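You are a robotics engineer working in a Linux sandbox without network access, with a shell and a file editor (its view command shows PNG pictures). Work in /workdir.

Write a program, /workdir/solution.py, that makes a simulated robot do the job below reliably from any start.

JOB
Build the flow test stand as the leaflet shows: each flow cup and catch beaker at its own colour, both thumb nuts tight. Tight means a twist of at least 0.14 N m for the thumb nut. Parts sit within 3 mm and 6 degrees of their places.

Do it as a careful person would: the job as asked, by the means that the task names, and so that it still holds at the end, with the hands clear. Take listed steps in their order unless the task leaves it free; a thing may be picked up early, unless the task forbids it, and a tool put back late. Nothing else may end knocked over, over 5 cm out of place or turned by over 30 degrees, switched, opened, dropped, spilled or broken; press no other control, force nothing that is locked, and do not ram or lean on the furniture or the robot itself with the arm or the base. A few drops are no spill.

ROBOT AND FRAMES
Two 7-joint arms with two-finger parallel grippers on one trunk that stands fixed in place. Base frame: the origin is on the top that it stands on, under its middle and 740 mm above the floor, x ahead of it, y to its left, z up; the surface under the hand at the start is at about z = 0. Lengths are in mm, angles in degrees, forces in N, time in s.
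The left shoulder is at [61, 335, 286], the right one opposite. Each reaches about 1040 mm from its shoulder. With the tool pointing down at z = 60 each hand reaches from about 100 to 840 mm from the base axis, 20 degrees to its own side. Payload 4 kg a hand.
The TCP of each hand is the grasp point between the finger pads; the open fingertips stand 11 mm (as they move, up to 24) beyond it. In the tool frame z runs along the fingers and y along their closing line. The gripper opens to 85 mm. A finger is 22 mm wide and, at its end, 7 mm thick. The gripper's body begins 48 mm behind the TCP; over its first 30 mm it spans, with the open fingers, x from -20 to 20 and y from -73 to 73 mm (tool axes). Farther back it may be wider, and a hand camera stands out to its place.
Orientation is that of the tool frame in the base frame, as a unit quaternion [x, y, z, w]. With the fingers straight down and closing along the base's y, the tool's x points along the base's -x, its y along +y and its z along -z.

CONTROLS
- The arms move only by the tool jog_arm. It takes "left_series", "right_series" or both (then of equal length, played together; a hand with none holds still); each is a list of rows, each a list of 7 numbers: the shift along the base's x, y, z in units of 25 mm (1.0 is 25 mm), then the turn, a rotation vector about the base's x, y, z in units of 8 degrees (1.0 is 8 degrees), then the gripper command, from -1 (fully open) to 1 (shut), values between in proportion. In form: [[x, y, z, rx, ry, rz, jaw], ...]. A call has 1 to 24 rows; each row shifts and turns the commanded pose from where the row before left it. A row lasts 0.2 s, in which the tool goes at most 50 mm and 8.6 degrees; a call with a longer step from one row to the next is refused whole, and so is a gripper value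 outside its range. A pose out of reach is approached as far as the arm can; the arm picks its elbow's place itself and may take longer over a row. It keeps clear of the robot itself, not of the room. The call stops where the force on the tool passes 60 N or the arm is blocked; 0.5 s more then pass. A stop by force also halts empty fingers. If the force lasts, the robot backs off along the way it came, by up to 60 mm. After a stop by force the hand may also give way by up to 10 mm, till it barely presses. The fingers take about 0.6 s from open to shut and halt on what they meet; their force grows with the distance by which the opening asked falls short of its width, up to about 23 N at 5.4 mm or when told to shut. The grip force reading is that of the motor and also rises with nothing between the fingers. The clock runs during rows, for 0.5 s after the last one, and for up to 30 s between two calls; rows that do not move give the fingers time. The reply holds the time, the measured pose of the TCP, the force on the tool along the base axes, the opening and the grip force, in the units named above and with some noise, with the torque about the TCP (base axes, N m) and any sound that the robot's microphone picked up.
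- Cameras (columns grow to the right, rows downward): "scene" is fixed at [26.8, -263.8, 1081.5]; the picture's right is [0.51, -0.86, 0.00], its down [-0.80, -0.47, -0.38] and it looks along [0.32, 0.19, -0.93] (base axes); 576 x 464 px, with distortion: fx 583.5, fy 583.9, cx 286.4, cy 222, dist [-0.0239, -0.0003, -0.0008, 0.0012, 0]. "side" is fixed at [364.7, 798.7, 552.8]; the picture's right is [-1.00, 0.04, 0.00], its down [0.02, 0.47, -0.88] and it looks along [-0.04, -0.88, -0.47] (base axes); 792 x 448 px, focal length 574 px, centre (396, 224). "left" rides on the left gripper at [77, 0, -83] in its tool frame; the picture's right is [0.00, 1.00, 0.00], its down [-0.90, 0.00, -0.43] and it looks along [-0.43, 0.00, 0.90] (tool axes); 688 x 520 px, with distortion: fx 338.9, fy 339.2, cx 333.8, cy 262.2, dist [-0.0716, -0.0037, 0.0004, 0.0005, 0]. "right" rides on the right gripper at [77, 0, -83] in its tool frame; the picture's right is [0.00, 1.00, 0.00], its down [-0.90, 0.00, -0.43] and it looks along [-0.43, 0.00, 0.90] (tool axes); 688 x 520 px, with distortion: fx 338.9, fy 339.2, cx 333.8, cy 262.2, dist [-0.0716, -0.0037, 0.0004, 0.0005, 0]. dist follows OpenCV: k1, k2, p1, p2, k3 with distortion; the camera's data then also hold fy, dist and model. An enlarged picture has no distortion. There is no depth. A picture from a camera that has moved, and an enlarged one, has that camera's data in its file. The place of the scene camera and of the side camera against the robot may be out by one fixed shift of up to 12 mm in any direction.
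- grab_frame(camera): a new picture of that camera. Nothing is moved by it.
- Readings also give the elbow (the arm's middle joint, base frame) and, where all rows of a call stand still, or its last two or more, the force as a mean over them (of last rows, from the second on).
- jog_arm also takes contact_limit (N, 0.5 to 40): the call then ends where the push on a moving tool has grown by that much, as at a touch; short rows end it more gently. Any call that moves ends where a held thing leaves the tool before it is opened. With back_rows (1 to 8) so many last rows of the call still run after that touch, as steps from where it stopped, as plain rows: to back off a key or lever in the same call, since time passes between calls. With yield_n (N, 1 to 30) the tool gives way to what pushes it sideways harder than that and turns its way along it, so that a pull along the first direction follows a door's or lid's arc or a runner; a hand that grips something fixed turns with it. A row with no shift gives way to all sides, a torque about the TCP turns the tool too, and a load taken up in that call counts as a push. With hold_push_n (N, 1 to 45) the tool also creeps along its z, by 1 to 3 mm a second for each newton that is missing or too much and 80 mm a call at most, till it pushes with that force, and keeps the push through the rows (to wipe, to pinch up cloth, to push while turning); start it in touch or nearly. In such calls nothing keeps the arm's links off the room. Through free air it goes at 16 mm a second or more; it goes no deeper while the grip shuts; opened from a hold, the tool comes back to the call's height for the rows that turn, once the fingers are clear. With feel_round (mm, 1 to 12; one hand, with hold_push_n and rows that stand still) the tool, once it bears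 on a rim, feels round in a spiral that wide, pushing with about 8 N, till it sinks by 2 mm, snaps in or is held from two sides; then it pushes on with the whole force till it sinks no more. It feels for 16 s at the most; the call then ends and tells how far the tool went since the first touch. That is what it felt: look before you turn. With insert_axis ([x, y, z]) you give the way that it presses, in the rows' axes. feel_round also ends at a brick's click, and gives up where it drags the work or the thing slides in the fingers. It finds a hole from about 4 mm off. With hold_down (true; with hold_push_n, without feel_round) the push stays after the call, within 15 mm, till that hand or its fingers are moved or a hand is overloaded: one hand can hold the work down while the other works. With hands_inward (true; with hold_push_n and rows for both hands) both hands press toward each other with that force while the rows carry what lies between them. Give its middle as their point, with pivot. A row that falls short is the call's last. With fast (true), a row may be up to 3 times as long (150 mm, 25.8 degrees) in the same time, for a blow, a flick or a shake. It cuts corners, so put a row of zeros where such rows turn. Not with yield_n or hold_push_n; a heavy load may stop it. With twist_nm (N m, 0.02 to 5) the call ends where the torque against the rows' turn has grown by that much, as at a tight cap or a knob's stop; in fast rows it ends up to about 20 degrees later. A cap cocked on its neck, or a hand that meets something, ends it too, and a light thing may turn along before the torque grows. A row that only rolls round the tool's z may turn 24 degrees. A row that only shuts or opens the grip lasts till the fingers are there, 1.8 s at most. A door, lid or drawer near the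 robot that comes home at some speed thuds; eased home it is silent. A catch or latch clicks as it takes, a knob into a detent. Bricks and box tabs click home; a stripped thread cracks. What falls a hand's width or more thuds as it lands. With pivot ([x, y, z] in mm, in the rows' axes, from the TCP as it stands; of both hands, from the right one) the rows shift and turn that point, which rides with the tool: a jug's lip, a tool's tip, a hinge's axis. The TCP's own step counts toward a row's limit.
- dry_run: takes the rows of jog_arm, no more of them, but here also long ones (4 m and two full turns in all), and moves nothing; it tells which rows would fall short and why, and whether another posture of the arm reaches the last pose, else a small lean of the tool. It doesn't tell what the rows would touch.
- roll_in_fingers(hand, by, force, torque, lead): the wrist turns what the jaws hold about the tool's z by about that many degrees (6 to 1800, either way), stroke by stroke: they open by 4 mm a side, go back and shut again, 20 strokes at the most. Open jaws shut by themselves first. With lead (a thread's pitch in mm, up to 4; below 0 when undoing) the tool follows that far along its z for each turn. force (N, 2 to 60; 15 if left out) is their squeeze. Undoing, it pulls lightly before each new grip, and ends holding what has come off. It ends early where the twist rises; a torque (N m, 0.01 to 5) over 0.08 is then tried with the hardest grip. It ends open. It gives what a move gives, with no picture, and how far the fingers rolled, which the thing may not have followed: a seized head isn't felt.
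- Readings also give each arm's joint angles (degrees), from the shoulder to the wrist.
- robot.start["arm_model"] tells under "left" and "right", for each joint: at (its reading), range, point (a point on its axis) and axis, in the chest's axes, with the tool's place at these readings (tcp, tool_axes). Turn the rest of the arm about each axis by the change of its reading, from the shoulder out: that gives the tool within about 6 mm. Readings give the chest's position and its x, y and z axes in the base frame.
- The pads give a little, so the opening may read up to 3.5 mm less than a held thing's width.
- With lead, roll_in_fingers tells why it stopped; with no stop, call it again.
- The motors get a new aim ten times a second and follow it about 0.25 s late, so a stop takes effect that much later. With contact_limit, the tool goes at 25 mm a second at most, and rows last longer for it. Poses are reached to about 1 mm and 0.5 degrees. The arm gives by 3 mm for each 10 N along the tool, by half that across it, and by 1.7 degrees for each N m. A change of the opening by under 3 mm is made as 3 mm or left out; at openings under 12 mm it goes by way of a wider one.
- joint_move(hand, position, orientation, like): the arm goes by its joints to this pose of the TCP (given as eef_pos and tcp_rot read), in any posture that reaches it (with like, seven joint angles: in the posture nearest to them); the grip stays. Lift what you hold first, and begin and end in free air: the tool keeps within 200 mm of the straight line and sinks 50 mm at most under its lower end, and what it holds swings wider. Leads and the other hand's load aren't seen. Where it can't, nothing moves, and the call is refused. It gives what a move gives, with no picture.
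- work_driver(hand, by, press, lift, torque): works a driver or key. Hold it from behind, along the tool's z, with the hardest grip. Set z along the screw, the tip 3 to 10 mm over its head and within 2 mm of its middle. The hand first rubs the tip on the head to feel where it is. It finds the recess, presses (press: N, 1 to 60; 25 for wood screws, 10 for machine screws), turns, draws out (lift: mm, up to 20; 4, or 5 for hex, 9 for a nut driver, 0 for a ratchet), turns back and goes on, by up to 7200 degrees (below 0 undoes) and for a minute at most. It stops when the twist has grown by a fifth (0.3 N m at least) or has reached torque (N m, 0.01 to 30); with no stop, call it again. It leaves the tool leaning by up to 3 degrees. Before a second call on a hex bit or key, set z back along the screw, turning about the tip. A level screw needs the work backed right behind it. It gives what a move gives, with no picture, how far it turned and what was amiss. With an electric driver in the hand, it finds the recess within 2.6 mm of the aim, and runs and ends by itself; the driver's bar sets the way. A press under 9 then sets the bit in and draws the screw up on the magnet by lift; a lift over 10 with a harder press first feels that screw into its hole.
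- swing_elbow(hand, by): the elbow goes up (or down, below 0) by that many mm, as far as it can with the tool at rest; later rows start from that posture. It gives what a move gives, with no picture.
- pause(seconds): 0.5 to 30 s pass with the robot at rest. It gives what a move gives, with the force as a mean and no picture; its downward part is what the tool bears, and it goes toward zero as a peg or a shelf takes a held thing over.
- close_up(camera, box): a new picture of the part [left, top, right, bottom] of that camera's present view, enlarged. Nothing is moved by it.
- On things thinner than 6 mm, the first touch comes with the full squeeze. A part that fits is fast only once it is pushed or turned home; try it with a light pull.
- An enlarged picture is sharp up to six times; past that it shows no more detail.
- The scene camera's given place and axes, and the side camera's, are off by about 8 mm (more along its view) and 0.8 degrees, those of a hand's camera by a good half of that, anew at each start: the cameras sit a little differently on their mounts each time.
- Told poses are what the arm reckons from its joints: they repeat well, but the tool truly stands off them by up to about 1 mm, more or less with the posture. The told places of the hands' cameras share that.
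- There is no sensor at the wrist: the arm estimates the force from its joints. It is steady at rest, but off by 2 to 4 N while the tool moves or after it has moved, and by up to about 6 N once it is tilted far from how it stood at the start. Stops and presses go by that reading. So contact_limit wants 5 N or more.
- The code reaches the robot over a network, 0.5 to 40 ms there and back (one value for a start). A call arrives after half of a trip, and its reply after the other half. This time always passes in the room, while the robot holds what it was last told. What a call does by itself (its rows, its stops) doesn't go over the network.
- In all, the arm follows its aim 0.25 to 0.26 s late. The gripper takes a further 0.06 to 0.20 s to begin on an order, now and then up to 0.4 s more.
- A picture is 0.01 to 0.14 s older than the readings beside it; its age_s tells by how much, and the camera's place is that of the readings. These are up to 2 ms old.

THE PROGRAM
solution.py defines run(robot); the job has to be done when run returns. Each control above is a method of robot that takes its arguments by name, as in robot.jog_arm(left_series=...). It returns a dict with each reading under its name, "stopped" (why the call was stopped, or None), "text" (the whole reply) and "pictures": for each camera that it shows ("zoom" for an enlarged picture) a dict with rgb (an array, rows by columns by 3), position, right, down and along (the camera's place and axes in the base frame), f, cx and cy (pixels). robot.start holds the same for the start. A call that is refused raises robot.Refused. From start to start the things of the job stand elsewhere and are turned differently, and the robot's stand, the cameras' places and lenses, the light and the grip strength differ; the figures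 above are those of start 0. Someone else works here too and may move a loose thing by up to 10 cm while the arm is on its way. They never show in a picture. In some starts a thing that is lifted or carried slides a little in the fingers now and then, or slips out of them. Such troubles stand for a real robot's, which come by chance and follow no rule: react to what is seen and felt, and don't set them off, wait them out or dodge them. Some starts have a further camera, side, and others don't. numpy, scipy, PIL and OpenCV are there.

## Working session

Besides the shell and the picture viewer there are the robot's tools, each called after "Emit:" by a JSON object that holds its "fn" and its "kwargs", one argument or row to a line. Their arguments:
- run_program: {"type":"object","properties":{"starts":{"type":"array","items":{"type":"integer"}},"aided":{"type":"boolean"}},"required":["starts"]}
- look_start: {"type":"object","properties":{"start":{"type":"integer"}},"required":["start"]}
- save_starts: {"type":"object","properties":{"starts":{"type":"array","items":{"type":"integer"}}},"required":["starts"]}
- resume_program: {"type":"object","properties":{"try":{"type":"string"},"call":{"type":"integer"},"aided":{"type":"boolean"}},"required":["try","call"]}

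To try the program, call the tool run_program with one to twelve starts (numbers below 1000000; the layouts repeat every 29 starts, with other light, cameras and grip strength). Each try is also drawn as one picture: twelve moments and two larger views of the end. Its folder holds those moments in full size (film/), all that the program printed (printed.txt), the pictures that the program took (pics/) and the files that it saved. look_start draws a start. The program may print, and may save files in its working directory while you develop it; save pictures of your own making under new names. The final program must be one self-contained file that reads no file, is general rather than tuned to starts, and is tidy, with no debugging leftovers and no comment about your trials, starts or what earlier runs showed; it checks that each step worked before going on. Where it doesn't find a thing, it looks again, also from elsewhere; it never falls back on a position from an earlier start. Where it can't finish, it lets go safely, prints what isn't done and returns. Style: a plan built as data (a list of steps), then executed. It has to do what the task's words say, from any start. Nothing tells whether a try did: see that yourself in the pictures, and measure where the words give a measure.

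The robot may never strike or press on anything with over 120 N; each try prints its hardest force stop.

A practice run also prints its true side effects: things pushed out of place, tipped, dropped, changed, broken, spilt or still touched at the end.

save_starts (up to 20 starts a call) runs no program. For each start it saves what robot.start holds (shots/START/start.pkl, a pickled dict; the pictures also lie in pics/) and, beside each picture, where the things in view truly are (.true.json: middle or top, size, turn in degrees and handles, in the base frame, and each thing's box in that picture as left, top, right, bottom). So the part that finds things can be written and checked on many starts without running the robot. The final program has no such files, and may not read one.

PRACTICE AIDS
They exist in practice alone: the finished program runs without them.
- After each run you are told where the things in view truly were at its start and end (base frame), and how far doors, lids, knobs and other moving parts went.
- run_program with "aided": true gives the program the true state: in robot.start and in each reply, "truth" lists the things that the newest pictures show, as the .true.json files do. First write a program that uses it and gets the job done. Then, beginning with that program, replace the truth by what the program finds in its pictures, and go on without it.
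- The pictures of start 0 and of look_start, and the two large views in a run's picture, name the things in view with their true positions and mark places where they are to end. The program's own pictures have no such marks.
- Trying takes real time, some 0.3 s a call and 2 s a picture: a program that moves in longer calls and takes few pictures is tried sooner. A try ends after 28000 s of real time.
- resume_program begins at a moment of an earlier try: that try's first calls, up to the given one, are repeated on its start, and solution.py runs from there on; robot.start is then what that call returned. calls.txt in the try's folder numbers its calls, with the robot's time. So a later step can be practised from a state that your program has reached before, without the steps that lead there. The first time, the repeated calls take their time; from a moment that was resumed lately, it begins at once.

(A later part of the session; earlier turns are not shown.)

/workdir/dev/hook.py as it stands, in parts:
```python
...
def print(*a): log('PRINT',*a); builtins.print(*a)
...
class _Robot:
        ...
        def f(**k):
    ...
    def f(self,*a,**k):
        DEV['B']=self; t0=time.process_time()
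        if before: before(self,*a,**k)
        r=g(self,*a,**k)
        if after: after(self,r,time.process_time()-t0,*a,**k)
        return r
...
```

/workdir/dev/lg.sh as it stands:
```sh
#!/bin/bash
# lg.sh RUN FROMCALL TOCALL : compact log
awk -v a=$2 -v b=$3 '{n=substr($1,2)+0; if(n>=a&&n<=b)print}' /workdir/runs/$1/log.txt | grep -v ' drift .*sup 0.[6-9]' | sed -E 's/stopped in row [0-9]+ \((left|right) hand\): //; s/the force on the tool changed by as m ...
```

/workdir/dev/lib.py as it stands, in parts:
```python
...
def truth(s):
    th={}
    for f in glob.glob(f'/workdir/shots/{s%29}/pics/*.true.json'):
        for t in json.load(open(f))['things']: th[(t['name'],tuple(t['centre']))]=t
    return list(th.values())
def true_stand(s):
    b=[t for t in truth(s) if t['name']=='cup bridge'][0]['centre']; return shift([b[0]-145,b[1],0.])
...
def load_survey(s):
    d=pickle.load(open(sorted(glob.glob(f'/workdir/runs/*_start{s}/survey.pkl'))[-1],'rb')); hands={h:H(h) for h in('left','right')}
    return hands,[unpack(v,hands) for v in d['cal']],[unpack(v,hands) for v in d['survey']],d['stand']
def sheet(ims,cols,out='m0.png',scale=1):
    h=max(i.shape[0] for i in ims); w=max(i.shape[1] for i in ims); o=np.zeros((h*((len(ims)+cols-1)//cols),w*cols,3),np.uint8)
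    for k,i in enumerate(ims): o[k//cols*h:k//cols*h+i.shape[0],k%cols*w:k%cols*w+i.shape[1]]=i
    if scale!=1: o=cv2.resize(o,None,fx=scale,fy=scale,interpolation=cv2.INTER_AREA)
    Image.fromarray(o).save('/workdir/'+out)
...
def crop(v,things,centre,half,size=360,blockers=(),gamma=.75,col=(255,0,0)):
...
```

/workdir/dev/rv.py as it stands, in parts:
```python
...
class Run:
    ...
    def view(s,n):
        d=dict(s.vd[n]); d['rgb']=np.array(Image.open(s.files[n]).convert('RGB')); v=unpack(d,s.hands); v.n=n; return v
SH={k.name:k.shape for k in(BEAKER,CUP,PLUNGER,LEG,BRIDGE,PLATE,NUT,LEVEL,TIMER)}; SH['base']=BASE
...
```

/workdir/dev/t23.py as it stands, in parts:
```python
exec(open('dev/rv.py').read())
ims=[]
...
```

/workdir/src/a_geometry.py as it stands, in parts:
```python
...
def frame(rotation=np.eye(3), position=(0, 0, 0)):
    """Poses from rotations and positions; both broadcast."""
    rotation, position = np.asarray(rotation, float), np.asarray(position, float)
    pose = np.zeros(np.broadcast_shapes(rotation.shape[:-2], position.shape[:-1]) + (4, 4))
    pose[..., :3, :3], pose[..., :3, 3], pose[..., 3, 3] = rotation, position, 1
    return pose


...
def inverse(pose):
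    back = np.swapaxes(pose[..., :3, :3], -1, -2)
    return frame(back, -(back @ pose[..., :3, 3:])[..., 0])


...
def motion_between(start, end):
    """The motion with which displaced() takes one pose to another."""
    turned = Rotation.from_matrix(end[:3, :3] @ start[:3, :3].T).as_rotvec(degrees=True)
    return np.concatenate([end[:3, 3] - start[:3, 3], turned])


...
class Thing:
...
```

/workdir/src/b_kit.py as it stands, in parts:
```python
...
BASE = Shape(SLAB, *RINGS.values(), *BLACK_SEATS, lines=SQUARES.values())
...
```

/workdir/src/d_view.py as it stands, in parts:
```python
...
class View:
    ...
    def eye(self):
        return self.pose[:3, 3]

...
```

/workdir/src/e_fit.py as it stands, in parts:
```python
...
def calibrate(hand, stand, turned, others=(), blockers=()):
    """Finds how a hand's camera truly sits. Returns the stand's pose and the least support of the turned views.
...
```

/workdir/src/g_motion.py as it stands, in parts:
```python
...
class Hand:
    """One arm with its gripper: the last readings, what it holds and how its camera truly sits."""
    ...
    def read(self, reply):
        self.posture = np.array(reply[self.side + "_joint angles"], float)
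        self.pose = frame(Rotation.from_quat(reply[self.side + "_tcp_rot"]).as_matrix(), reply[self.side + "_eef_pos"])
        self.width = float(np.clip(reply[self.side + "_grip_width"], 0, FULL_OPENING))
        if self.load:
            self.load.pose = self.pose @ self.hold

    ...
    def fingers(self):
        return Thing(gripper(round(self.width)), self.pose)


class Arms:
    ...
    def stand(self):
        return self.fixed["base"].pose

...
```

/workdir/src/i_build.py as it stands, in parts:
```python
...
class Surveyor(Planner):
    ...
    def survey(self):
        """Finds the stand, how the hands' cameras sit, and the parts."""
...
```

View /workdir/m0.png

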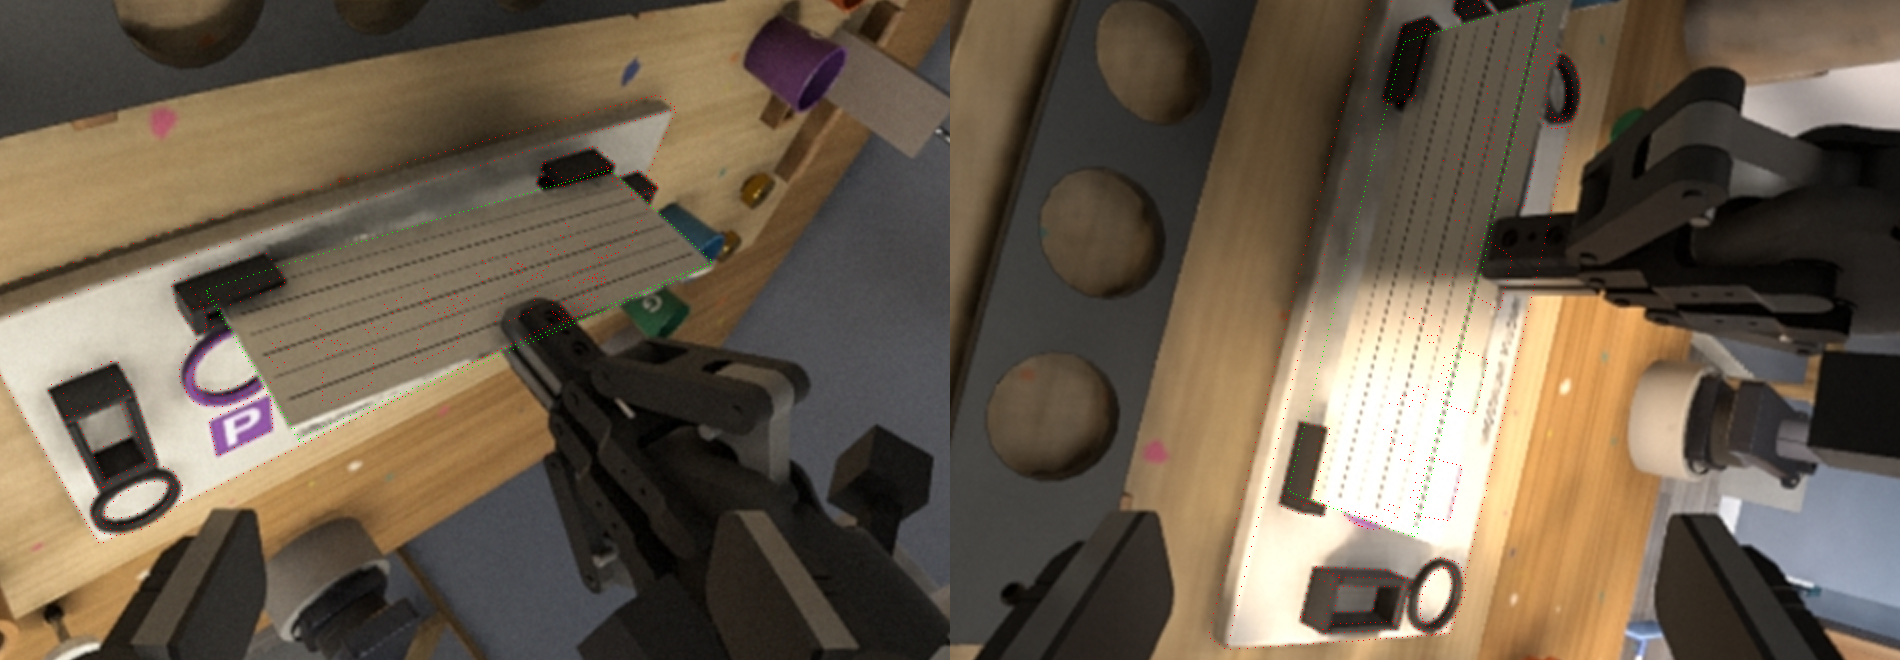

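```bash
cd /workdir && python3 - <<'EOF'
exec(open('dev/lib.py').read())
seen=set()
for t in truth(2):
    if t['name'] not in seen: seen.add(t['name']); print({k:v for k,v in t.items() if k!='box'})
EOF
cat dev/dims.py; dev/lg.sh 016_start1 70 330 130 | grep -v -E 'firm|drift' | head -120
```

```text
{'name': 'stand leg', 'centre': [358.0, -387.0, 66.0], 'size': [16.0, 40.0, 114.0], 'yaw': -96.0, 'tilt': 0, 'foot_top_z': [9.0, 123.0]}
{'name': 'cup bridge', 'centre': [443.0, -40.0, 23.0], 'size': [316.0, 54.0, 8.0], 'yaw': -90.0, 'tilt': 0, 'foot_top_z': [19.0, 27.0]}
{'name': 'catch beaker', 'centre': [376.0, -294.0, 30.0], 'size': [40.0, 38.0, 42.0], 'yaw': 88.0, 'tilt': 0, 'foot_top_z': [9.0, 51.0]}
{'name': 'flow cup', 'centre': [247.0, 228.0, 37.0], 'size': [48.0, 45.0, 56.0], 'yaw': 102.0, 'tilt': 0, 'foot_top_z': [9.0, 65.0]}
{'name': 'cup plunger', 'centre': [131.0, 164.0, 37.0], 'size': [31.0, 30.0, 74.0], 'yaw': -65.0, 'tilt': 0, 'foot_top_z': [0.0, 74.0]}
{'name': 'ruled plate', 'centre': [323.0, -430.0, 44.0], 'size': [199.0, 3.0, 70.0], 'yaw': 0.0, 'tilt': 0, 'foot_top_z': [9.0, 79.0]}
exec(open('/workdir/dev/lib.py').read())
from scipy.optimize import minimize
def merit(shape,cases,reach=1.5):
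    tot=0;n=0
    for pose,views,blockers in cases:
        for v in views:
            p,t=visible_edges(Thing(shape,pose),v,blockers)
            if len(p)<5: continue
            m,_,c,px=find_edges(v,apply(pose,p),t@pose[:3,:3].T,reach)
            tot+=np.sum(np.clip(c/0.1-0.3,0,1)*np.exp(-(m/(reach*.6))**2)); n+=len(p)
    return tot/max(n,1)
def tune(make,x0,cases,steps=(2,1,.5),reach=(3,2,1.3)):
    x=np.array(x0,float)
    for st,r in zip(steps,reach):
        best=merit(make(*x),cases,r)
        for it in range(8):
            moved=False
            for i in range(len(x)):
                for d in(st,-st):
                    y=x.copy(); y[i]+=d; m=merit(make(*y),cases,r)
                    if m>best: best,x,moved=m,y,True; break
            if not moved: break
    return x,round(best,2)
[77 174s] found 18v 26s gr plat [25, -390, 44] t0 s1.04 | pu beak [63, -236, 30] t0 s1.02 | gr beak [-110, -245, 30] t0 s0.94 | or
[77 174s] ==== STEP ruled plate into its slots
[77 174s] plan 0.5s right direct cost 1.2 at [25.3 -390.3 44.2] tilt 0 slant 0/0 w 3 open 25.0 way 1 to [44.8 -0. 97.9]
[86 227s] jog_arm STOP the held thing left the tool [-1.1, -0.5, -0.5]
[86 227s] PRINT ruled plate into its slots: the ruled plate slipped out of the fingers
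[99 249s] found 4v 1s gr plat [26, -390, 44] t0 s1.13
[99 249s] plan 1.0s right direct cost 1.2 at [25.9 -390.1 44.] tilt 0 slant 0/0 w 3 open 25.0 way 1 to [44.8 -0. 97.9]
[107 271s] reached True 3.0
[111 277s] slid plate 1v sup 0.92 n 128 [-0.4 1.1 0.5 0.2 -1.6 0.2]
[111 277s] gauge misfit 59.8 [-1.8 -0.3 59.5 -0.2 -0.2 -0.1]
[115 286s] side view True 2.0s [218.1 144.2 195.1] [0.1 50.8 -1.9 93.7 -46.3 82.3 67.6]
[117 286s] slid plate 2v sup 0.63 n 448 [0.1 0. 1.2 0.1 -1.1 -0.1]
[117 286s] gauge misfit 29.8 [0.5 0.7 23.5 3.5 -0. -0.1]
[120 288s] slid plate 2v sup 0.89 n 454 [-0.1 0.1 -0.1 -0.1 0.1 -0.]
[120 288s] gauge misfit 24.3 [-0.6 0.1 24.1 -0.1 0.3 0.3]
[123 292s] jog_arm STOP contact [0.5, 0.3, -2.0]
[123 292s] lowered 15.8 off [-0.27 -0.08]
[125 292s] slid plate 2v sup 0.86 n 447 [0.5 0.1 -0.1 -0.3 -0.1 -0.]
[125 292s] gauge misfit 16.1 [-0.7 -0.6 15.7 0.2 0.3 -0.2]
[130 296s] slid plate 2v sup 0.89 n 454 [-0.5 -0. 0.1 0.2 0.1 0.]
[130 296s] gauge misfit 23.7 [0.4 0.2 23.2 -0.3 -0.2 -0.2]
[132 300s] jog_arm STOP contact [-0.1, 0.8, 0.4]
[132 300s] lowered 8.8 off [-0.97 0.39]
[134 300s] slid plate 2v sup 0.81 n 427 [-1.1 0. -1. -0.3 -3.4 -0.1]
[134 300s] gauge misfit 16.9 [-1.1 1.6 9.5 3.9 0.5 0.]
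[139 304s] slid plate 2v sup 0.89 n 459 [-0.3 0.1 0.4 0.3 -0.3 0.1]
[139 304s] gauge misfit 23.8 [-0.2 0.2 23.6 0.1 -0.6 -0.2]
[141 308s] lowered 0.9 off [-0.69 0.41]
[143 308s] slid plate 2v sup 0.75 n 336 [0.3 0.2 -0.5 -0.6 0.4 -0.2]
[143 308s] gauge misfit 2.4 [-0.7 0.2 1.1 -0.6 1. 0.1]
[148 314s] check plate 2v sup 0.66 n 587 [0. 0.4 0.9 -0.2 0.7 -0.1]
[148 314s] ==== STEP purple beaker into its ring
[148 314s] plan 0.8s left direct cost 0.4 at [63. -235.6 30.] tilt 0 slant 0/0 w 39.5 open 61.5 way 1 to [0. 87. 68.]
[161 341s] reached True 38.5
[164 350s] slid beaker 1v sup 0.85 n 136 [1.3 1.2 1.4 -0. 2.2 0.]
[164 350s] gauge misfit 48.6 [1.7 -0.3 47.8 0.5 -2.4 0.]
[166 351s] slid beaker 1v sup 0.93 n 139 [1. 0.3 -0.8 0. -2. 0.]
[166 351s] gauge misfit 13.9 [0.5 -0.4 13.2 -0.3 2.1 0.]
[169 356s] jog_arm STOP contact [-0.3, 0.4, 0.4]
[169 356s] lowered 4.0 off [-0.67 0.6]
[170 361s] jog_arm it sank and bears again, or is held from two sides None [296.6, 46.9, 68.8] 38.1 -63.9 [0.4, 0.6, -0.2]
[171 361s] slid beaker 1v sup 0.85 n 119 [0.8 -0.1 -1.3 0.1 1. -0.]
[171 361s] gauge misfit 2.9 [1. -2.2 -0.9 -0.6 -0.4 -0.]
[175 365s] check beaker 1v sup 0.89 n 200 [-0.5 0.7 -0.3 0.3 -0. 0.]
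[175 365s] ==== STEP green beaker into its ring
[175 365s] plan 0.3s left direct cost 1.8 at [-109.5 -245.3 30.4] tilt 0 slant 0/0 w 39.5 open 61.5 way 1 to [0. 29. 68.]
[186 390s] reached True 39.2
[188 402s] slid beaker 1v sup 0.89 n 140 [0. 1.4 -0.3 0. 0.2 -0.]
[188 402s] gauge misfit 49.5 [1.3 -1.3 49.4 -0.1 0.2 -0.]
[192 406s] slid beaker 1v sup 0.88 n 140 [0.1 0.2 -0.1 -0.1 0.4 -0.]
[192 406s] gauge misfit 13.6 [-0.5 0.6 13.4 0.2 -0.2 0.]
[195 410s] lowered -0.7 off [1.17 -1.86]
[196 410s] slid beaker 1v sup 0.82 n 122 [0.9 -0.1 -0.6 -0. 1.1 -0.]
[196 410s] gauge misfit 2.2 [1.1 -1.8 -0.5 -0.1 0. -0.]
[200 414s] check beaker 1v sup 0.87 n 197 [-0.9 0.4 -0.7 0.1 -0.2 -0.]
[200 414s] ==== STEP orange beaker into its ring
[200 414s] plan 0.3s left direct cost 1.8 at [138.4 -233.4 30.2] tilt 0 slant 0/0 w 39.5 open 61.5 way 1 to [0. -29. 68.]
[210 432s] reached True 39.6
[214 437s] slid beaker 1v sup 0.91 n 148 [-0.7 1.4 0.6 0. 0.5 -0.]
[214 437s] gauge misfit 48.9 [1.2 -0.3 48.8 -0.1 -0.2 0.]
[216 439s] slid beaker 1v sup 0.88 n 146 [-0.5 0.3 0.7 -0. 0.7 0.]
[216 439s] gauge misfit 14.3 [-0.1 -0.6 14.3 0.1 -0. 0.]
[218 442s] jog_arm STOP contact [1.9, -0.8, 2.6]
[218 442s] lowered 0.2 off [1.62 -1.64]
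[219 442s] slid beaker 1v sup 0.86 n 132 [-0. -0.1 0.2 -0. 1. -0.]
[219 442s] gauge misfit 2.4 [1.4 -1.8 0.4 -0.1 -0.2 -0.]
[223 447s] check beaker 1v sup 0.91 n 199 [-0.5 0.4 -0.4 0.1 -0.6 -0.1]
[223 447s] ==== STEP blue beaker into its ring
[223 447s] plan 0.1s left direct cost 0.2 at [-13.1 -235.1 30.4] tilt 0 slant 0/0 w 39.5 open 61.5 way 1 to [0. -87. 68.]
[231 460s] reached True 38.9
[233 463s] slid beaker 1v sup 0.79 n 140 [-0.2 1.1 2. -0. 2.8 0.]
[233 463s] gauge misfit 48.4 [0.8 -1.5 47.5 1.8 -2. 0.]
[237 466s] slid beaker 1v sup 0.78 n 140 [0.3 0.4 -0.1 0. 0.3 -0.]
[237 466s] gauge misfit 13.4 [-0.2 -0.7 13.3 -0.2 -0. -0.]
[239 470s] lowered 0.0 off [1.4 -1.2]
[240 470s] slid beaker 1v sup 0.88 n 120 [1.8 0.3 -1.5 -0.1 -1.3 0.]
[240 470s] gauge misfit 3.9 [3.1 -0.5 1.6 -0.9 0.7 -0.]
[245 478s] side view True 0.2s [211.7 -265.7 206.4] [-5.4 42. -0.8 83.3 -24.4 94.9 -28.4]
[247 478s] slid beaker 2v sup 0.74 n 237 [-1.1 0.2 -0.4 -0. 0.4 0.]
[247 478s] gauge misfit 18.1 [-0.3 -0.8 17.9 0.2 -0.1 0.]
[252 481s] slid beaker 2v sup 0.76 n 225 [0.2 -0.2 1. -0.1 -1.6 -0.]
[252 481s] gauge misfit 12.9 [0.6 -0.1 12.4 -1.1 0.9 0.]
[254 485s] jog_arm STOP contact [0.4, 1.7, 0.0]
[254 485s] lowered 5.2 off [0.05 -0.1]
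[255 488s] jog_arm it sank and bears again, or is held from two sides None [298.6, -125.6, 68.7] 38.5 -107.3 [1.2, -0.4, 1.2]
[257 488s] slid beaker 2v sup 0.79 n 178 [0.2 -0.2 -0.7 0.1 0.6 -0.]
[257 488s] gauge misfit 3.0 [2.3 -1.1 -0. -0.1 -1.2 -0.]
[262 493s] check beaker 2v sup 0.80 n 356 [-0.4 0.7 -0.2 0.2 -0. 0.]
[262 493s] ==== STEP left leg into its socket
[262 493s] plan 1.0s right direct cost 0.2 at [137.6 -277. 66.1] tilt 0 slant 0/0 w 40 open 62.0 way 1 to [0. 142. 117.3]
[274 519s] reached True 40.0
[278 528s] slid leg 1v sup 0.89 n 155 [0.2 1.4 -0.1 -0.4 -0.3 0.]
[278 528s] gauge misfit 60.1 [1.2 0.6 60. 0. -0.2 -0.4]
[281 530s] slid leg 1v sup 0.90 n 158 [0.1 0. 0. -0.2 -0.2 0.]
[281 530s] gauge misfit 23.3 [0.7 -0. 23.2 0. -0.3 0.3]
[284 536s] lowered 1.3 off [0.66 0.07]
[285 536s] slid leg 1v sup 0.93 n 124 [0.6 0.1 -0.8 -0. -0.6 -0.]
[285 536s] gauge misfit 2.0 [0.6 -0.1 1.7 -0.3 0.2 0.2]
[289 541s] check leg 1v sup 0.92 n 169 [-0.3 0.5 0.7 1. -0.1 -0.2]
[289 541s] ==== STEP right leg into its socket
[289 541s] plan 0.1s right direct cost 1.0 at [109.8 -439.2 66.2] tilt 0 slant 0/0 w 16 open 38.0 way 1 to [0. -142. 119.2]
[298 561s] reached True 15.9
[300 574s] slid leg 1v sup 0.89 n 141 [0.2 1. -1.7 0.2 -0.1 0.]
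[300 574s] gauge misfit 61.4 [-1. 0.8 61.4 -0.2 0. -0.4]
[302 575s] slid leg 1v sup 0.92 n 142 [1. 0.2 0.1 0. 1.3 -0.]
[302 575s] gauge misfit 23.2 [-0.4 -0.3 23.1 -0.3 0. 0.2]
[304 580s] lowered 0.9 off [-0.24 0.58]
[305 580s] slid leg 1v sup 0.89 n 122 [1. -0. -0.3 0.1 1.1 -0.]
[305 580s] gauge misfit 1.5 [-0.4 0.6 1.1 0.2 0. 0.2]
[309 584s] check leg 1v sup 0.89 n 174 [-1.2 0. 0.7 0. 1. 0.6]
[309 584s] ==== STEP bridge onto the studs
[309 584s] plan 0.3s right direct cost 0.1 at [145.3 0.3 23.2] tilt 0 slant 0/0 w 54 open 76.0 way 1 to [0. 0. 132.9]
[317 610s] reached True 54.0
[319 612s] slid bridge 1v sup 0.97 n 154 [0.2 1.1 0.5 -0. -0.3 0.1]
[319 612s] gauge misfit 67.6 [-1.5 -0. 67.5 0. 0.2 0.1]
[323 621s] side view True 1.6s [223.4 80.9 344.8] [26.2 40.2 -1.1 55.4 -25.2 107.5 -49.7]
[325 621s] slid bridge 2v sup 0.85 n 534 [-0.1 0.2 0.3 0.3 0. -0.]
[325 621s] gauge misfit 36.4 [-0.2 -0.8 36.1 0. -0.6 -0.4]
[328 622s] slid bridge 2v sup 0.85 n 533 [0.5 0. -0.2 0.2 0. 0.]
[328 622s] gauge misfit 30.4 [-0.3 0.3 30. -0.1 -0.2 0.1]
```

```bash
cd /workdir && cat > dev/t24.py <<'EOF'
exec(open('dev/rv.py').read())
ims=[]; R=Run(sys.argv[1]); half=float(sys.argv[2])
for n in map(int,sys.argv[3:]):
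    v=R.view(n); f=[f for f in R.fits if f['who'] in('slid','check','confirm','tighten') and n in f['n']][-1]; d=[f for f in R.fits if f['who']=='drift' and n in f['n']]
    t=Thing(SH[f['name']],f['pose']); v0=R.view(n); v.told=f['told'][f['n'].index(n)]
    im=crop(v,[t],t.position,half,480,col=(0,255,0))
    if d:
        b=Thing(BASE,v.told@inverse(v0.told)@d[0]['pose']); im2=crop(v,[b],t.position,half,480,[t]); m=(im2==(255,0,0)).all(-1); im[m]=(255,0,0)
    cv2.putText(im,f"{n} {f['who']} {f['support']:.2f}",(3,14),0,.5,(255,255,0)); ims.append(im)
sheet(ims,4)
EOF
python3 dev/t24.py 016_start1 45 216 219 223 240; dev/lg.sh 016_start1 214 223
```

```text
[214 437s] firm beaker 1v sup 0.88 n 146 [-0.1 1.3 -0. -0. 0. -0.]
[214 437s] slid beaker 1v sup 0.91 n 148 [-0.7 1.4 0.6 0. 0.5 -0.]
[214 437s] gauge misfit 48.9 [1.2 -0.3 48.8 -0.1 -0.2 0.]
[216 439s] firm beaker 1v sup 0.87 n 145 [-0. 0.2 -0. -0. 0. -0.]
[216 439s] slid beaker 1v sup 0.88 n 146 [-0.5 0.3 0.7 -0. 0.7 0.]
[216 439s] gauge misfit 14.3 [-0.1 -0.6 14.3 0.1 -0. 0.]
[218 442s] jog_arm STOP contact [1.9, -0.8, 2.6]
[218 442s] lowered 0.2 off [1.62 -1.64]
[219 442s] firm beaker 1v sup 0.82 n 140 [-0. -0.1 0. -0. 0. -0.]
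[219 442s] slid beaker 1v sup 0.86 n 132 [-0. -0.1 0.2 -0. 1. -0.]
[219 442s] gauge misfit 2.4 [1.4 -1.8 0.4 -0.1 -0.2 -0.]
[223 447s] check beaker 1v sup 0.91 n 199 [-0.5 0.4 -0.4 0.1 -0.6 -0.1]
[223 447s] ==== STEP blue beaker into its ring
[223 447s] plan 0.1s left direct cost 0.2 at [-13.1 -235.1 30.4] tilt 0 slant 0/0 w 39.5 open 61.5 way 1 to [0. -87. 68.]
```

View /workdir/m0.png

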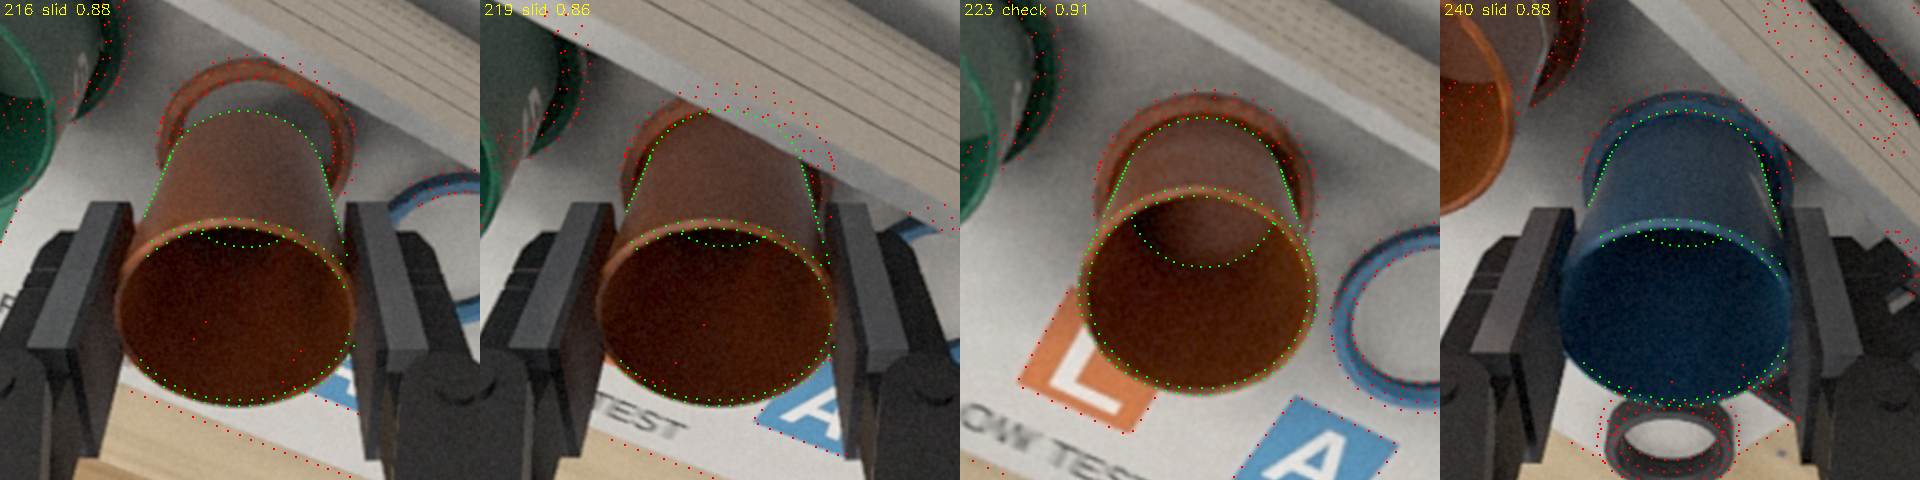

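```bash
cd /workdir && cat > dev/t25.py <<'EOF'
exec(open('dev/rv.py').read())
R=Run('016_start1'); st=pickle.load(open(R.dir+'/start.pkl','rb')); Hs={h:Hand(st,h) for h in('left','right')}
for n in (192,196,216,219,223,237,240,281,285):
    d=R.vd[n]; tool=d['told']@inverse(Hs[d['side']].told_camera)
    f=[f for f in R.fits if f['who'] in('slid','check') and n in f['n']][-1]; b=[f for f in R.fits if f['who']=='drift' and n in f['n']][0]
    print(n,motion_between(d['tool'],tool),'tool',tool[:3,3],'drift',motion_between(R.stand,b['pose']),round(b['support'],2),b['edges'] if 'edges' in b else '', (inverse(b['pose'])@f['pose'])[:3,3])
print(R.stand[:3,3],[motion_between(frame(),h.mount) for h in R.hands.values()])
EOF
python3 dev/t25.py
```

```text
192 [-2.1   1.94  0.02 -0.1   0.02 -0.06] tool [294.4   -6.36  81.72] drift [-0.18 -0.52  0.71  0.   -0.   -0.05] 0.7  [-2.54 31.52 57.51]
196 [-2.16  2.23  0.21 -0.07  0.01 -0.03] tool [296.14  -8.37  67.81] drift [-0.16 -0.5   0.52  0.   -0.   -0.03] 0.68  [-0.29 29.8  44.39]
216 [-2.02  2.04 -0.1  -0.04  0.09 -0.03] tool [295.08 -65.36  82.4 ] drift [-0.17 -0.47  0.75 -0.   -0.   -0.12] 0.72  [ -2.52 -27.86  57.52]
219 [-2.06  2.37  0.06 -0.06  0.03  0.02] tool [296.64 -66.03  68.46] drift [-0.09 -0.21  0.55  0.   -0.   -0.02] 0.68  [ -0.62 -28.5   44.27]
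223 [-2.4   2.08  0.19 -0.03  0.13  0.03] tool [294.5  -64.62 118.59] drift [-0.5  -0.53  0.83  0.   -0.   -0.07] 0.73  [ -0.53 -28.63  43.63]
237 [-2.03  1.72  0.26 -0.11 -0.01  0.  ] tool [ 296.07 -122.18   83.36] drift [-0.66 -0.31 -0.02  0.   -0.    0.  ] 0.67  [ -1.87 -85.97  57.69]
240 [-2.3   1.93  0.28 -0.09 -0.04  0.02] tool [ 297.3  -122.57   70.08] drift [-0.96  0.02 -0.19  0.   -0.    0.09] 0.66  [  0.84 -85.58  45.85]
281 [-0.68  1.89 -0.19 -0.02  0.05  0.03] tool [296.62 104.19 140.01] drift [ 0.39 -0.34 -0.8  -0.   -0.   -0.03] 0.75  [ -0.08 143.9  102.96]
285 [-0.66  1.62 -0.15 -0.01  0.12  0.06] tool [296.94 104.22 118.25] drift [ 0.34 -0.14 -1.19 -0.   -0.   -0.09] 0.73  [ -0.13 144.06  82.39]
[298.02 -38.69   0.  ] [array([2.35, 4.27, 2.56, 0.26, 0.44, 0.1 ]), array([ 5.73,  1.36,  6.88,  0.02, -0.52,  0.12])]
```

```bash
cd /workdir && cat > dev/t25.py <<'EOF'
exec(open('dev/rv.py').read())
for name in('016_start1','016_start2','016_start19'):
  R=Run(name); st=pickle.load(open(R.dir+'/start.pkl','rb')); Hs={h:Hand(st,h) for h in('left','right')}
  for h in Hs:
    ds=[d for d in R.vd.values() if d['side']==h]
    A=np.vstack([np.c_[d['tool'][:3,:3],np.eye(3)] for d in ds]); b=np.concatenate([(d['told']-d['tool'])[:3,3] for d in ds]); x=np.linalg.lstsq(A,b,rcond=None)[0]
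    rel=np.array([(inverse(d['tool'])@d['told'])[:3,3] for d in ds])
    print(name,h,len(ds),'start',Hs[h].told_camera[:3,3],'fit',x,'res',np.std(A@x-b).round(2),'rel std',rel.std(0),rel.mean(0))
  if name=='016_start1':
    for d in list(R.vd.values())[:22]: print(d['n'],d['side'],(inverse(d['tool'])@d['told'])[:3,3],d['tool'][:3,3],d['tool'][:3,0])
EOF
python3 dev/t25.py
```

```text
016_start1 left 103 start [ 77.6   1.4 -81.5] fit [ 76.88   0.01 -83.2   -0.67   1.44  -1.6 ] res 0.16 rel std [1.15 1.12 0.49] [ 76.54  -0.45 -81.78]
016_start1 right 69 start [ 76.2   1.2 -83.5] fit [ 76.86   0.01 -82.95   0.6    1.01   0.46] res 0.14 rel std [0.97 0.7  0.41] [ 76.8   -0.03 -83.17]
5 right [ 76.28  -0.92 -83.51] [292.6 -32.6 175.2] [ 0.37 -0.93  0.  ]
8 right [ 78.21  -0.18 -83.14] [291.8 -33.1 174.8] [ 0.62  0.78 -0.  ]
11 right [ 76.45   1.19 -83.39] [291.9 -33.3 174.9] [-0.99  0.14  0.  ]
17 left [ 77.63  -1.49 -81.66] [283.6 -38.5 175. ] [ 0.48  0.88 -0.  ]
20 left [ 75.21  -0.12 -81.8 ] [283.4 -38.9 174.9] [ 0.52 -0.85  0.  ]
23 left [ 77.92   1.39 -81.66] [283.9 -38.7 174.8] [-1.   -0.02 -0.  ]
27 left [ 78.39   0.58 -81.73] [297.4 292.1 269.5] [-0.7   0.71 -0.01]
31 left [ 76.31  -1.47 -81.89] [ 203.1 -180.8  269.8] [1.   0.01 0.  ]
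34 left [ 75.81  -1.36 -81.7 ] [297.4 103.6 270.1] [1. 0. 0.]
38 left [ 78.39  -0.57 -81.61] [203.3 481.6 270. ] [-0.  1. -0.]
41 left [ 76.08  -1.65 -81.6 ] [486.3 387.1 269.7] [ 1.  0. -0.]
47 left [ 78.21   0.34 -81.5 ] [-79.5 386.7 269.7] [-0.7   0.71  0.  ]
53 left [ 76.44   1.68 -81.84] [297.4 197.5 270.2] [-0.71 -0.7  -0.  ]
59 right [ 75.86  -0.8  -83.08] [ 297.2 -464.4  270.5] [ 0. -1.  0.]
62 right [ 77.8   -1.14 -83.3 ] [ 391.7 -275.2  269.9] [ 1. -0. -0.]
65 right [ 77.3   -1.44 -83.4 ] [ 486.  -370.4  270. ] [ 1. -0. -0.]
71 right [ 75.61   0.11 -83.32] [ -79.5 -369.8  270.4] [-0.71 -0.71  0.  ]
77 right [ 76.3    1.03 -83.5 ] [ 203.9 -180.7  270.2] [-1.  0.  0.]
81 right [ 76.44   1.11 -83.55] [ 323.9 -428.6  138.1] [-1.  0. -0.]
90 right [ 76.17   1.1  -83.51] [ 250.6 -406.8  200. ] [-1.  0. -0.]
93 right [ 75.69   0.19 -83.28] [ 386.4 -533.6  200. ] [-0.71 -0.7   0.  ]
96 right [ 77.47  -1.05 -83.75] [ 319.  -470.2  200.1] [ 1. -0.  0.]
016_start2 left 25 start [ 76.     1.19 -82.1 ] fit [ 76.87  -0.05 -82.94   0.9    1.09  -1.15] res 0.12 rel std [0.75 1.03 0.73] [ 77.62  -0.76 -82.58]
016_start2 right 22 start [ 75.8  -0.4 -83.3] fit [ 76.95   0.07 -83.54   1.09  -0.05  -0.22] res 0.15 rel std [0.5  0.69 0.14] [ 76.91  -0.64 -83.32]
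016_start19 left 28 start [ 77.14   1.45 -81.05] fit [ 78.01  -0.04 -82.55   0.77   1.55  -1.56] res 0.14 rel std [1.11 1.47 0.9 ] [ 77.61  -0.64 -81.67]
016_start19 right 19 start [ 75.6  -0.1 -83.4] fit [ 76.95   0.01 -82.02   1.2    0.27   1.37] res 0.15 rel std [0.55 0.66 0.13] [ 76.94  -0.89 -83.39]
```

```bash
cd /workdir && cat > dev/t25.py <<'EOF'
exec(open('dev/rv.py').read())
for s in (0,1,2,3,4,9,11,16,18,19):
  d=pickle.load(open(f'runs/013_start{s}/survey.pkl','rb')); out=[]
  for h in('right','left'):
    for ds in([v for v in d['cal'] if v['side']==h],[v for v in d['cal']+d['survey'] if v['side']==h]):
        A=np.vstack([np.c_[v['tool'][:3,:2],np.eye(3)] for v in ds]); b=np.concatenate([(v['told']-v['tool'])[:3,3]+83*v['tool'][:3,2] for v in ds]); x=np.linalg.lstsq(A,b,rcond=None)[0]
        out.append(f"{x.round(1)} {np.std(A@x-b):.2f}")
    rot=np.array([Rotation.from_matrix((inverse(v['tool'])@v['told'])[:3,:3]).as_euler('xyz',degrees=True) for v in ds]); out.append(f"{rot.mean(0)}")
  print(s,*out[:2],'|',*out[3:],sep='  ')
st=pickle.load(open('shots/19/start.pkl','rb')); print(st.keys(),st['pictures']['left'].keys())
EOF
python3 dev/t25.py; cat runs/016_start19/pics/000_left.json
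```

```text
0  [77.1 -0.  -0.6  0.7  0.3] 0.09  [76.9 -0.  -0.8  0.7  0.3] 0.15  |  [76.7  0.1 -1.4 -0.4 -1.5] 0.13  [76.8  0.1 -1.4 -0.4 -1.4] 0.15  [-25.49  -0.    89.95]
1  [77.  -0.1  0.7  1.1  0.4] 0.04  [76.8 -0.   0.7  1.   0.4] 0.12  |  [76.9 -0.1 -0.8  1.5 -1.4] 0.09  [76.9 -0.  -0.8  1.5 -1.4] 0.15  [-25.5    0.    89.91]
2  [76.8 -0.   1.  -0.   0.3] 0.05  [76.8 -0.   1.1 -0.2  0.4] 0.12  |  [76.9  0.   0.8  1.1 -1.2] 0.07  [76.9  0.1  0.9  1.  -1.2] 0.15  [-25.49   0.01  90.02]
3  [76.9  0.  -1.1 -0.1  0.5] 0.08  [76.8  0.  -1.2 -0.1  0.4] 0.11  |  [76.9  0.  -0.9 -1.2 -1.1] 0.13  [76.9  0.1 -0.8 -1.3 -1.2] 0.16  [-25.49  -0.01  89.95]
4  [77.   0.1 -0.4  1.1  0.4] 0.14  [76.9  0.1 -0.5  1.1  0.4] 0.13  |  [76.9 -0.1 -1.5  0.1 -1.3] 0.06  [76.9 -0.  -1.6  0.  -1.3] 0.14  [-25.53   0.01  90.12]
9  [76.8 -0.1 -0.4 -1.   0.2] 0.12  [76.8 -0.  -0.5 -1.   0.4] 0.16  |  [76.9  0.1  0.8 -1.7 -1.5] 0.07  [76.9 -0.1  0.7 -1.5 -1.4] 0.20  [-25.49  -0.04  89.98]
11  [76.9  0.1  0.6 -1.1  0.3] 0.07  [76.9  0.1  0.5 -1.1  0.3] 0.12  |  [76.8 -0.2  1.8 -0.1 -1.2] 0.10  [76.9 -0.1  1.6 -0.2 -1.4] 0.17  [-25.5   -0.    89.91]
16  [76.9  0.1  0.2  1.3  0.2] 0.09  [76.9 -0.   0.2  1.1  0.4] 0.15  |  [76.8 -0.  -0.9  1.1 -1.5] 0.10  [76.9 -0.1 -1.   1.1 -1.4] 0.18  [-25.48  -0.03  89.9 ]
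18  [77.   0.   0.1  0.8  0.1] 0.07  [76.8 -0.   0.1  0.8  0.3] 0.16  |  [76.9 -0.1 -0.8  0.7 -0.8] 0.07  [76.8 -0.1 -0.9  0.7 -0.9] 0.12  [-25.47   0.04  89.99]
19  [76.9  0.1  1.3  0.2  0.4] 0.14  [76.9 -0.1  1.2  0.2  0.5] 0.17  |  [78.   0.   0.5  1.7 -2. ] 0.08  [78.   0.   0.7  1.5 -2.1] 0.16  [-25.49  -0.    90.11]
dict_keys(['stopped', 'text', 'time_s', 'left_eef_pos', 'left_tcp_rot', 'left_force', 'left_wrist_torque', 'left_grip_width', 'left_grip_force', 'left_joint angles', 'left_elbow', 'right_eef_pos', 'right_tcp_rot', 'right_force', 'right_wrist_torque', 'right_grip_width', 'right_grip_force', 'right_joint angles', 'right_elbow', 'chest position', 'chest axes', 'pictures', 'arm_model']) dict_keys(['position', 'right', 'down', 'along', 'f', 'cx', 'cy', 'fy', 'dist', 'model', 'age_s', 'rgb'])
{"position": [377.1, 300.0, 351.4], "right": [-0.0001, 1.0, -0.0002], "down": [0.9028, 0.0002, 0.4302], "along": [0.4302, -0.0002, -0.9028], "f": 338.9, "cx": 333.8, "cy": 262.2, "fy": 339.2, "dist": [-0.0716, -0.0037, 0.0004, 0.0005, 0], "model": "radial", "age_s": 0.032}
```

```bash
cd /workdir
cat > dev/t26.py <<'EOF'
exec(open('dev/lib.py').read())
for s in (0,1,3,9,11,19):
  line=f'{s}'
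  for fix in(0,1):
    hands,cal,sur,stand=load_survey(s)
    for v in cal+sur:
        if fix: R=v.told[:3,:3]@Rotation.from_euler('xyz',[-25.5,0,90],degrees=True).as_matrix().T; v.told[:3,3]=v.fingers.position+R@[77,0,-83]
    st=[calibrate(hands[h],stand,[v for v in cal if v.hand.side==h])[0] for h in hands]
    st=[calibrate(hands[h],x,[v for v in cal if v.hand.side==h],[v for v in sur if v.hand.side==h])[0] for h,x in zip(hands,st)]
    line+=f"  {'fixed' if fix else 'told'} "+' '.join(str(motion_between(true_stand(s),x)[[0,1,5]].round(1)) for x in st)
  print(line,[motion_between(frame(),h.mount).round(1) for h in hands.values()])
EOF
python3 dev/t26.py
```

```text
0  told [-1.8  0.9  0.1] [-2.2  1.1 -0. ]  fixed [-0.4  1.3  0.1] [-1.4  0.4  0. ] [array([-2.8,  4. , -3.4,  0.3, -0.1,  0.2]), array([-3.7,  3.8, -5.6,  0.3,  0.1,  0.1])]
1  told [-0.3  1.1 -0. ] [ 0.5  1.5 -0. ]  fixed [ 0.5 -0.3 -0. ] [-0.   0.5  0.1] [array([ 5.9,  0.9,  8.2,  0.1, -0.6,  0.1]), array([2. , 4.6, 2.2, 0.3, 0.5, 0.2])]
3  told [-0.5 -1.1 -0. ] [-0.7  0.3  0. ]  fixed [ 0.3  0.1 -0. ] [0.4 0.5 0. ] [array([ 1. ,  1.1,  7.5,  0.2, -0.8, -0.4]), array([-0.6, -1.6, -5.6,  0.2,  0.2,  0. ])]
9  told [ 1.9 -1.2 -0. ] [-0.3 -0.4  0. ]  fixed [ 1.2  0.2 -0. ] [0.1 0.5 0. ] [array([ 1.5, -0.9,  4.6, -0. ,  0.2, -0.3]), array([ 0.7,  3.5,  0.1,  0.3, -0.3, -0.1])]
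11  told [ 1.1 -0.8 -0.1] [ 1.7 -0.7  0. ]  fixed [-0.6 -0.5 -0.1] [1.1 0.6 0. ] [array([-1.6,  3. ,  6.7,  0.2,  0.2,  0.8]), array([-4.5, -0.6, -1.1,  0.4, -0.3, -0.3])]
19  told [0.7 1.6 0. ] [ 1.3  0.2 -0.2]  fixed [0.2 0.  0. ] [ 0.1 -0.  -0.2] [array([ 1.7,  6.4,  1.8, -0.3, -0.6, -0.3]), array([ -5.2,   2.2, -11.6,  -0. ,  -0.1,  -0.1])]
```

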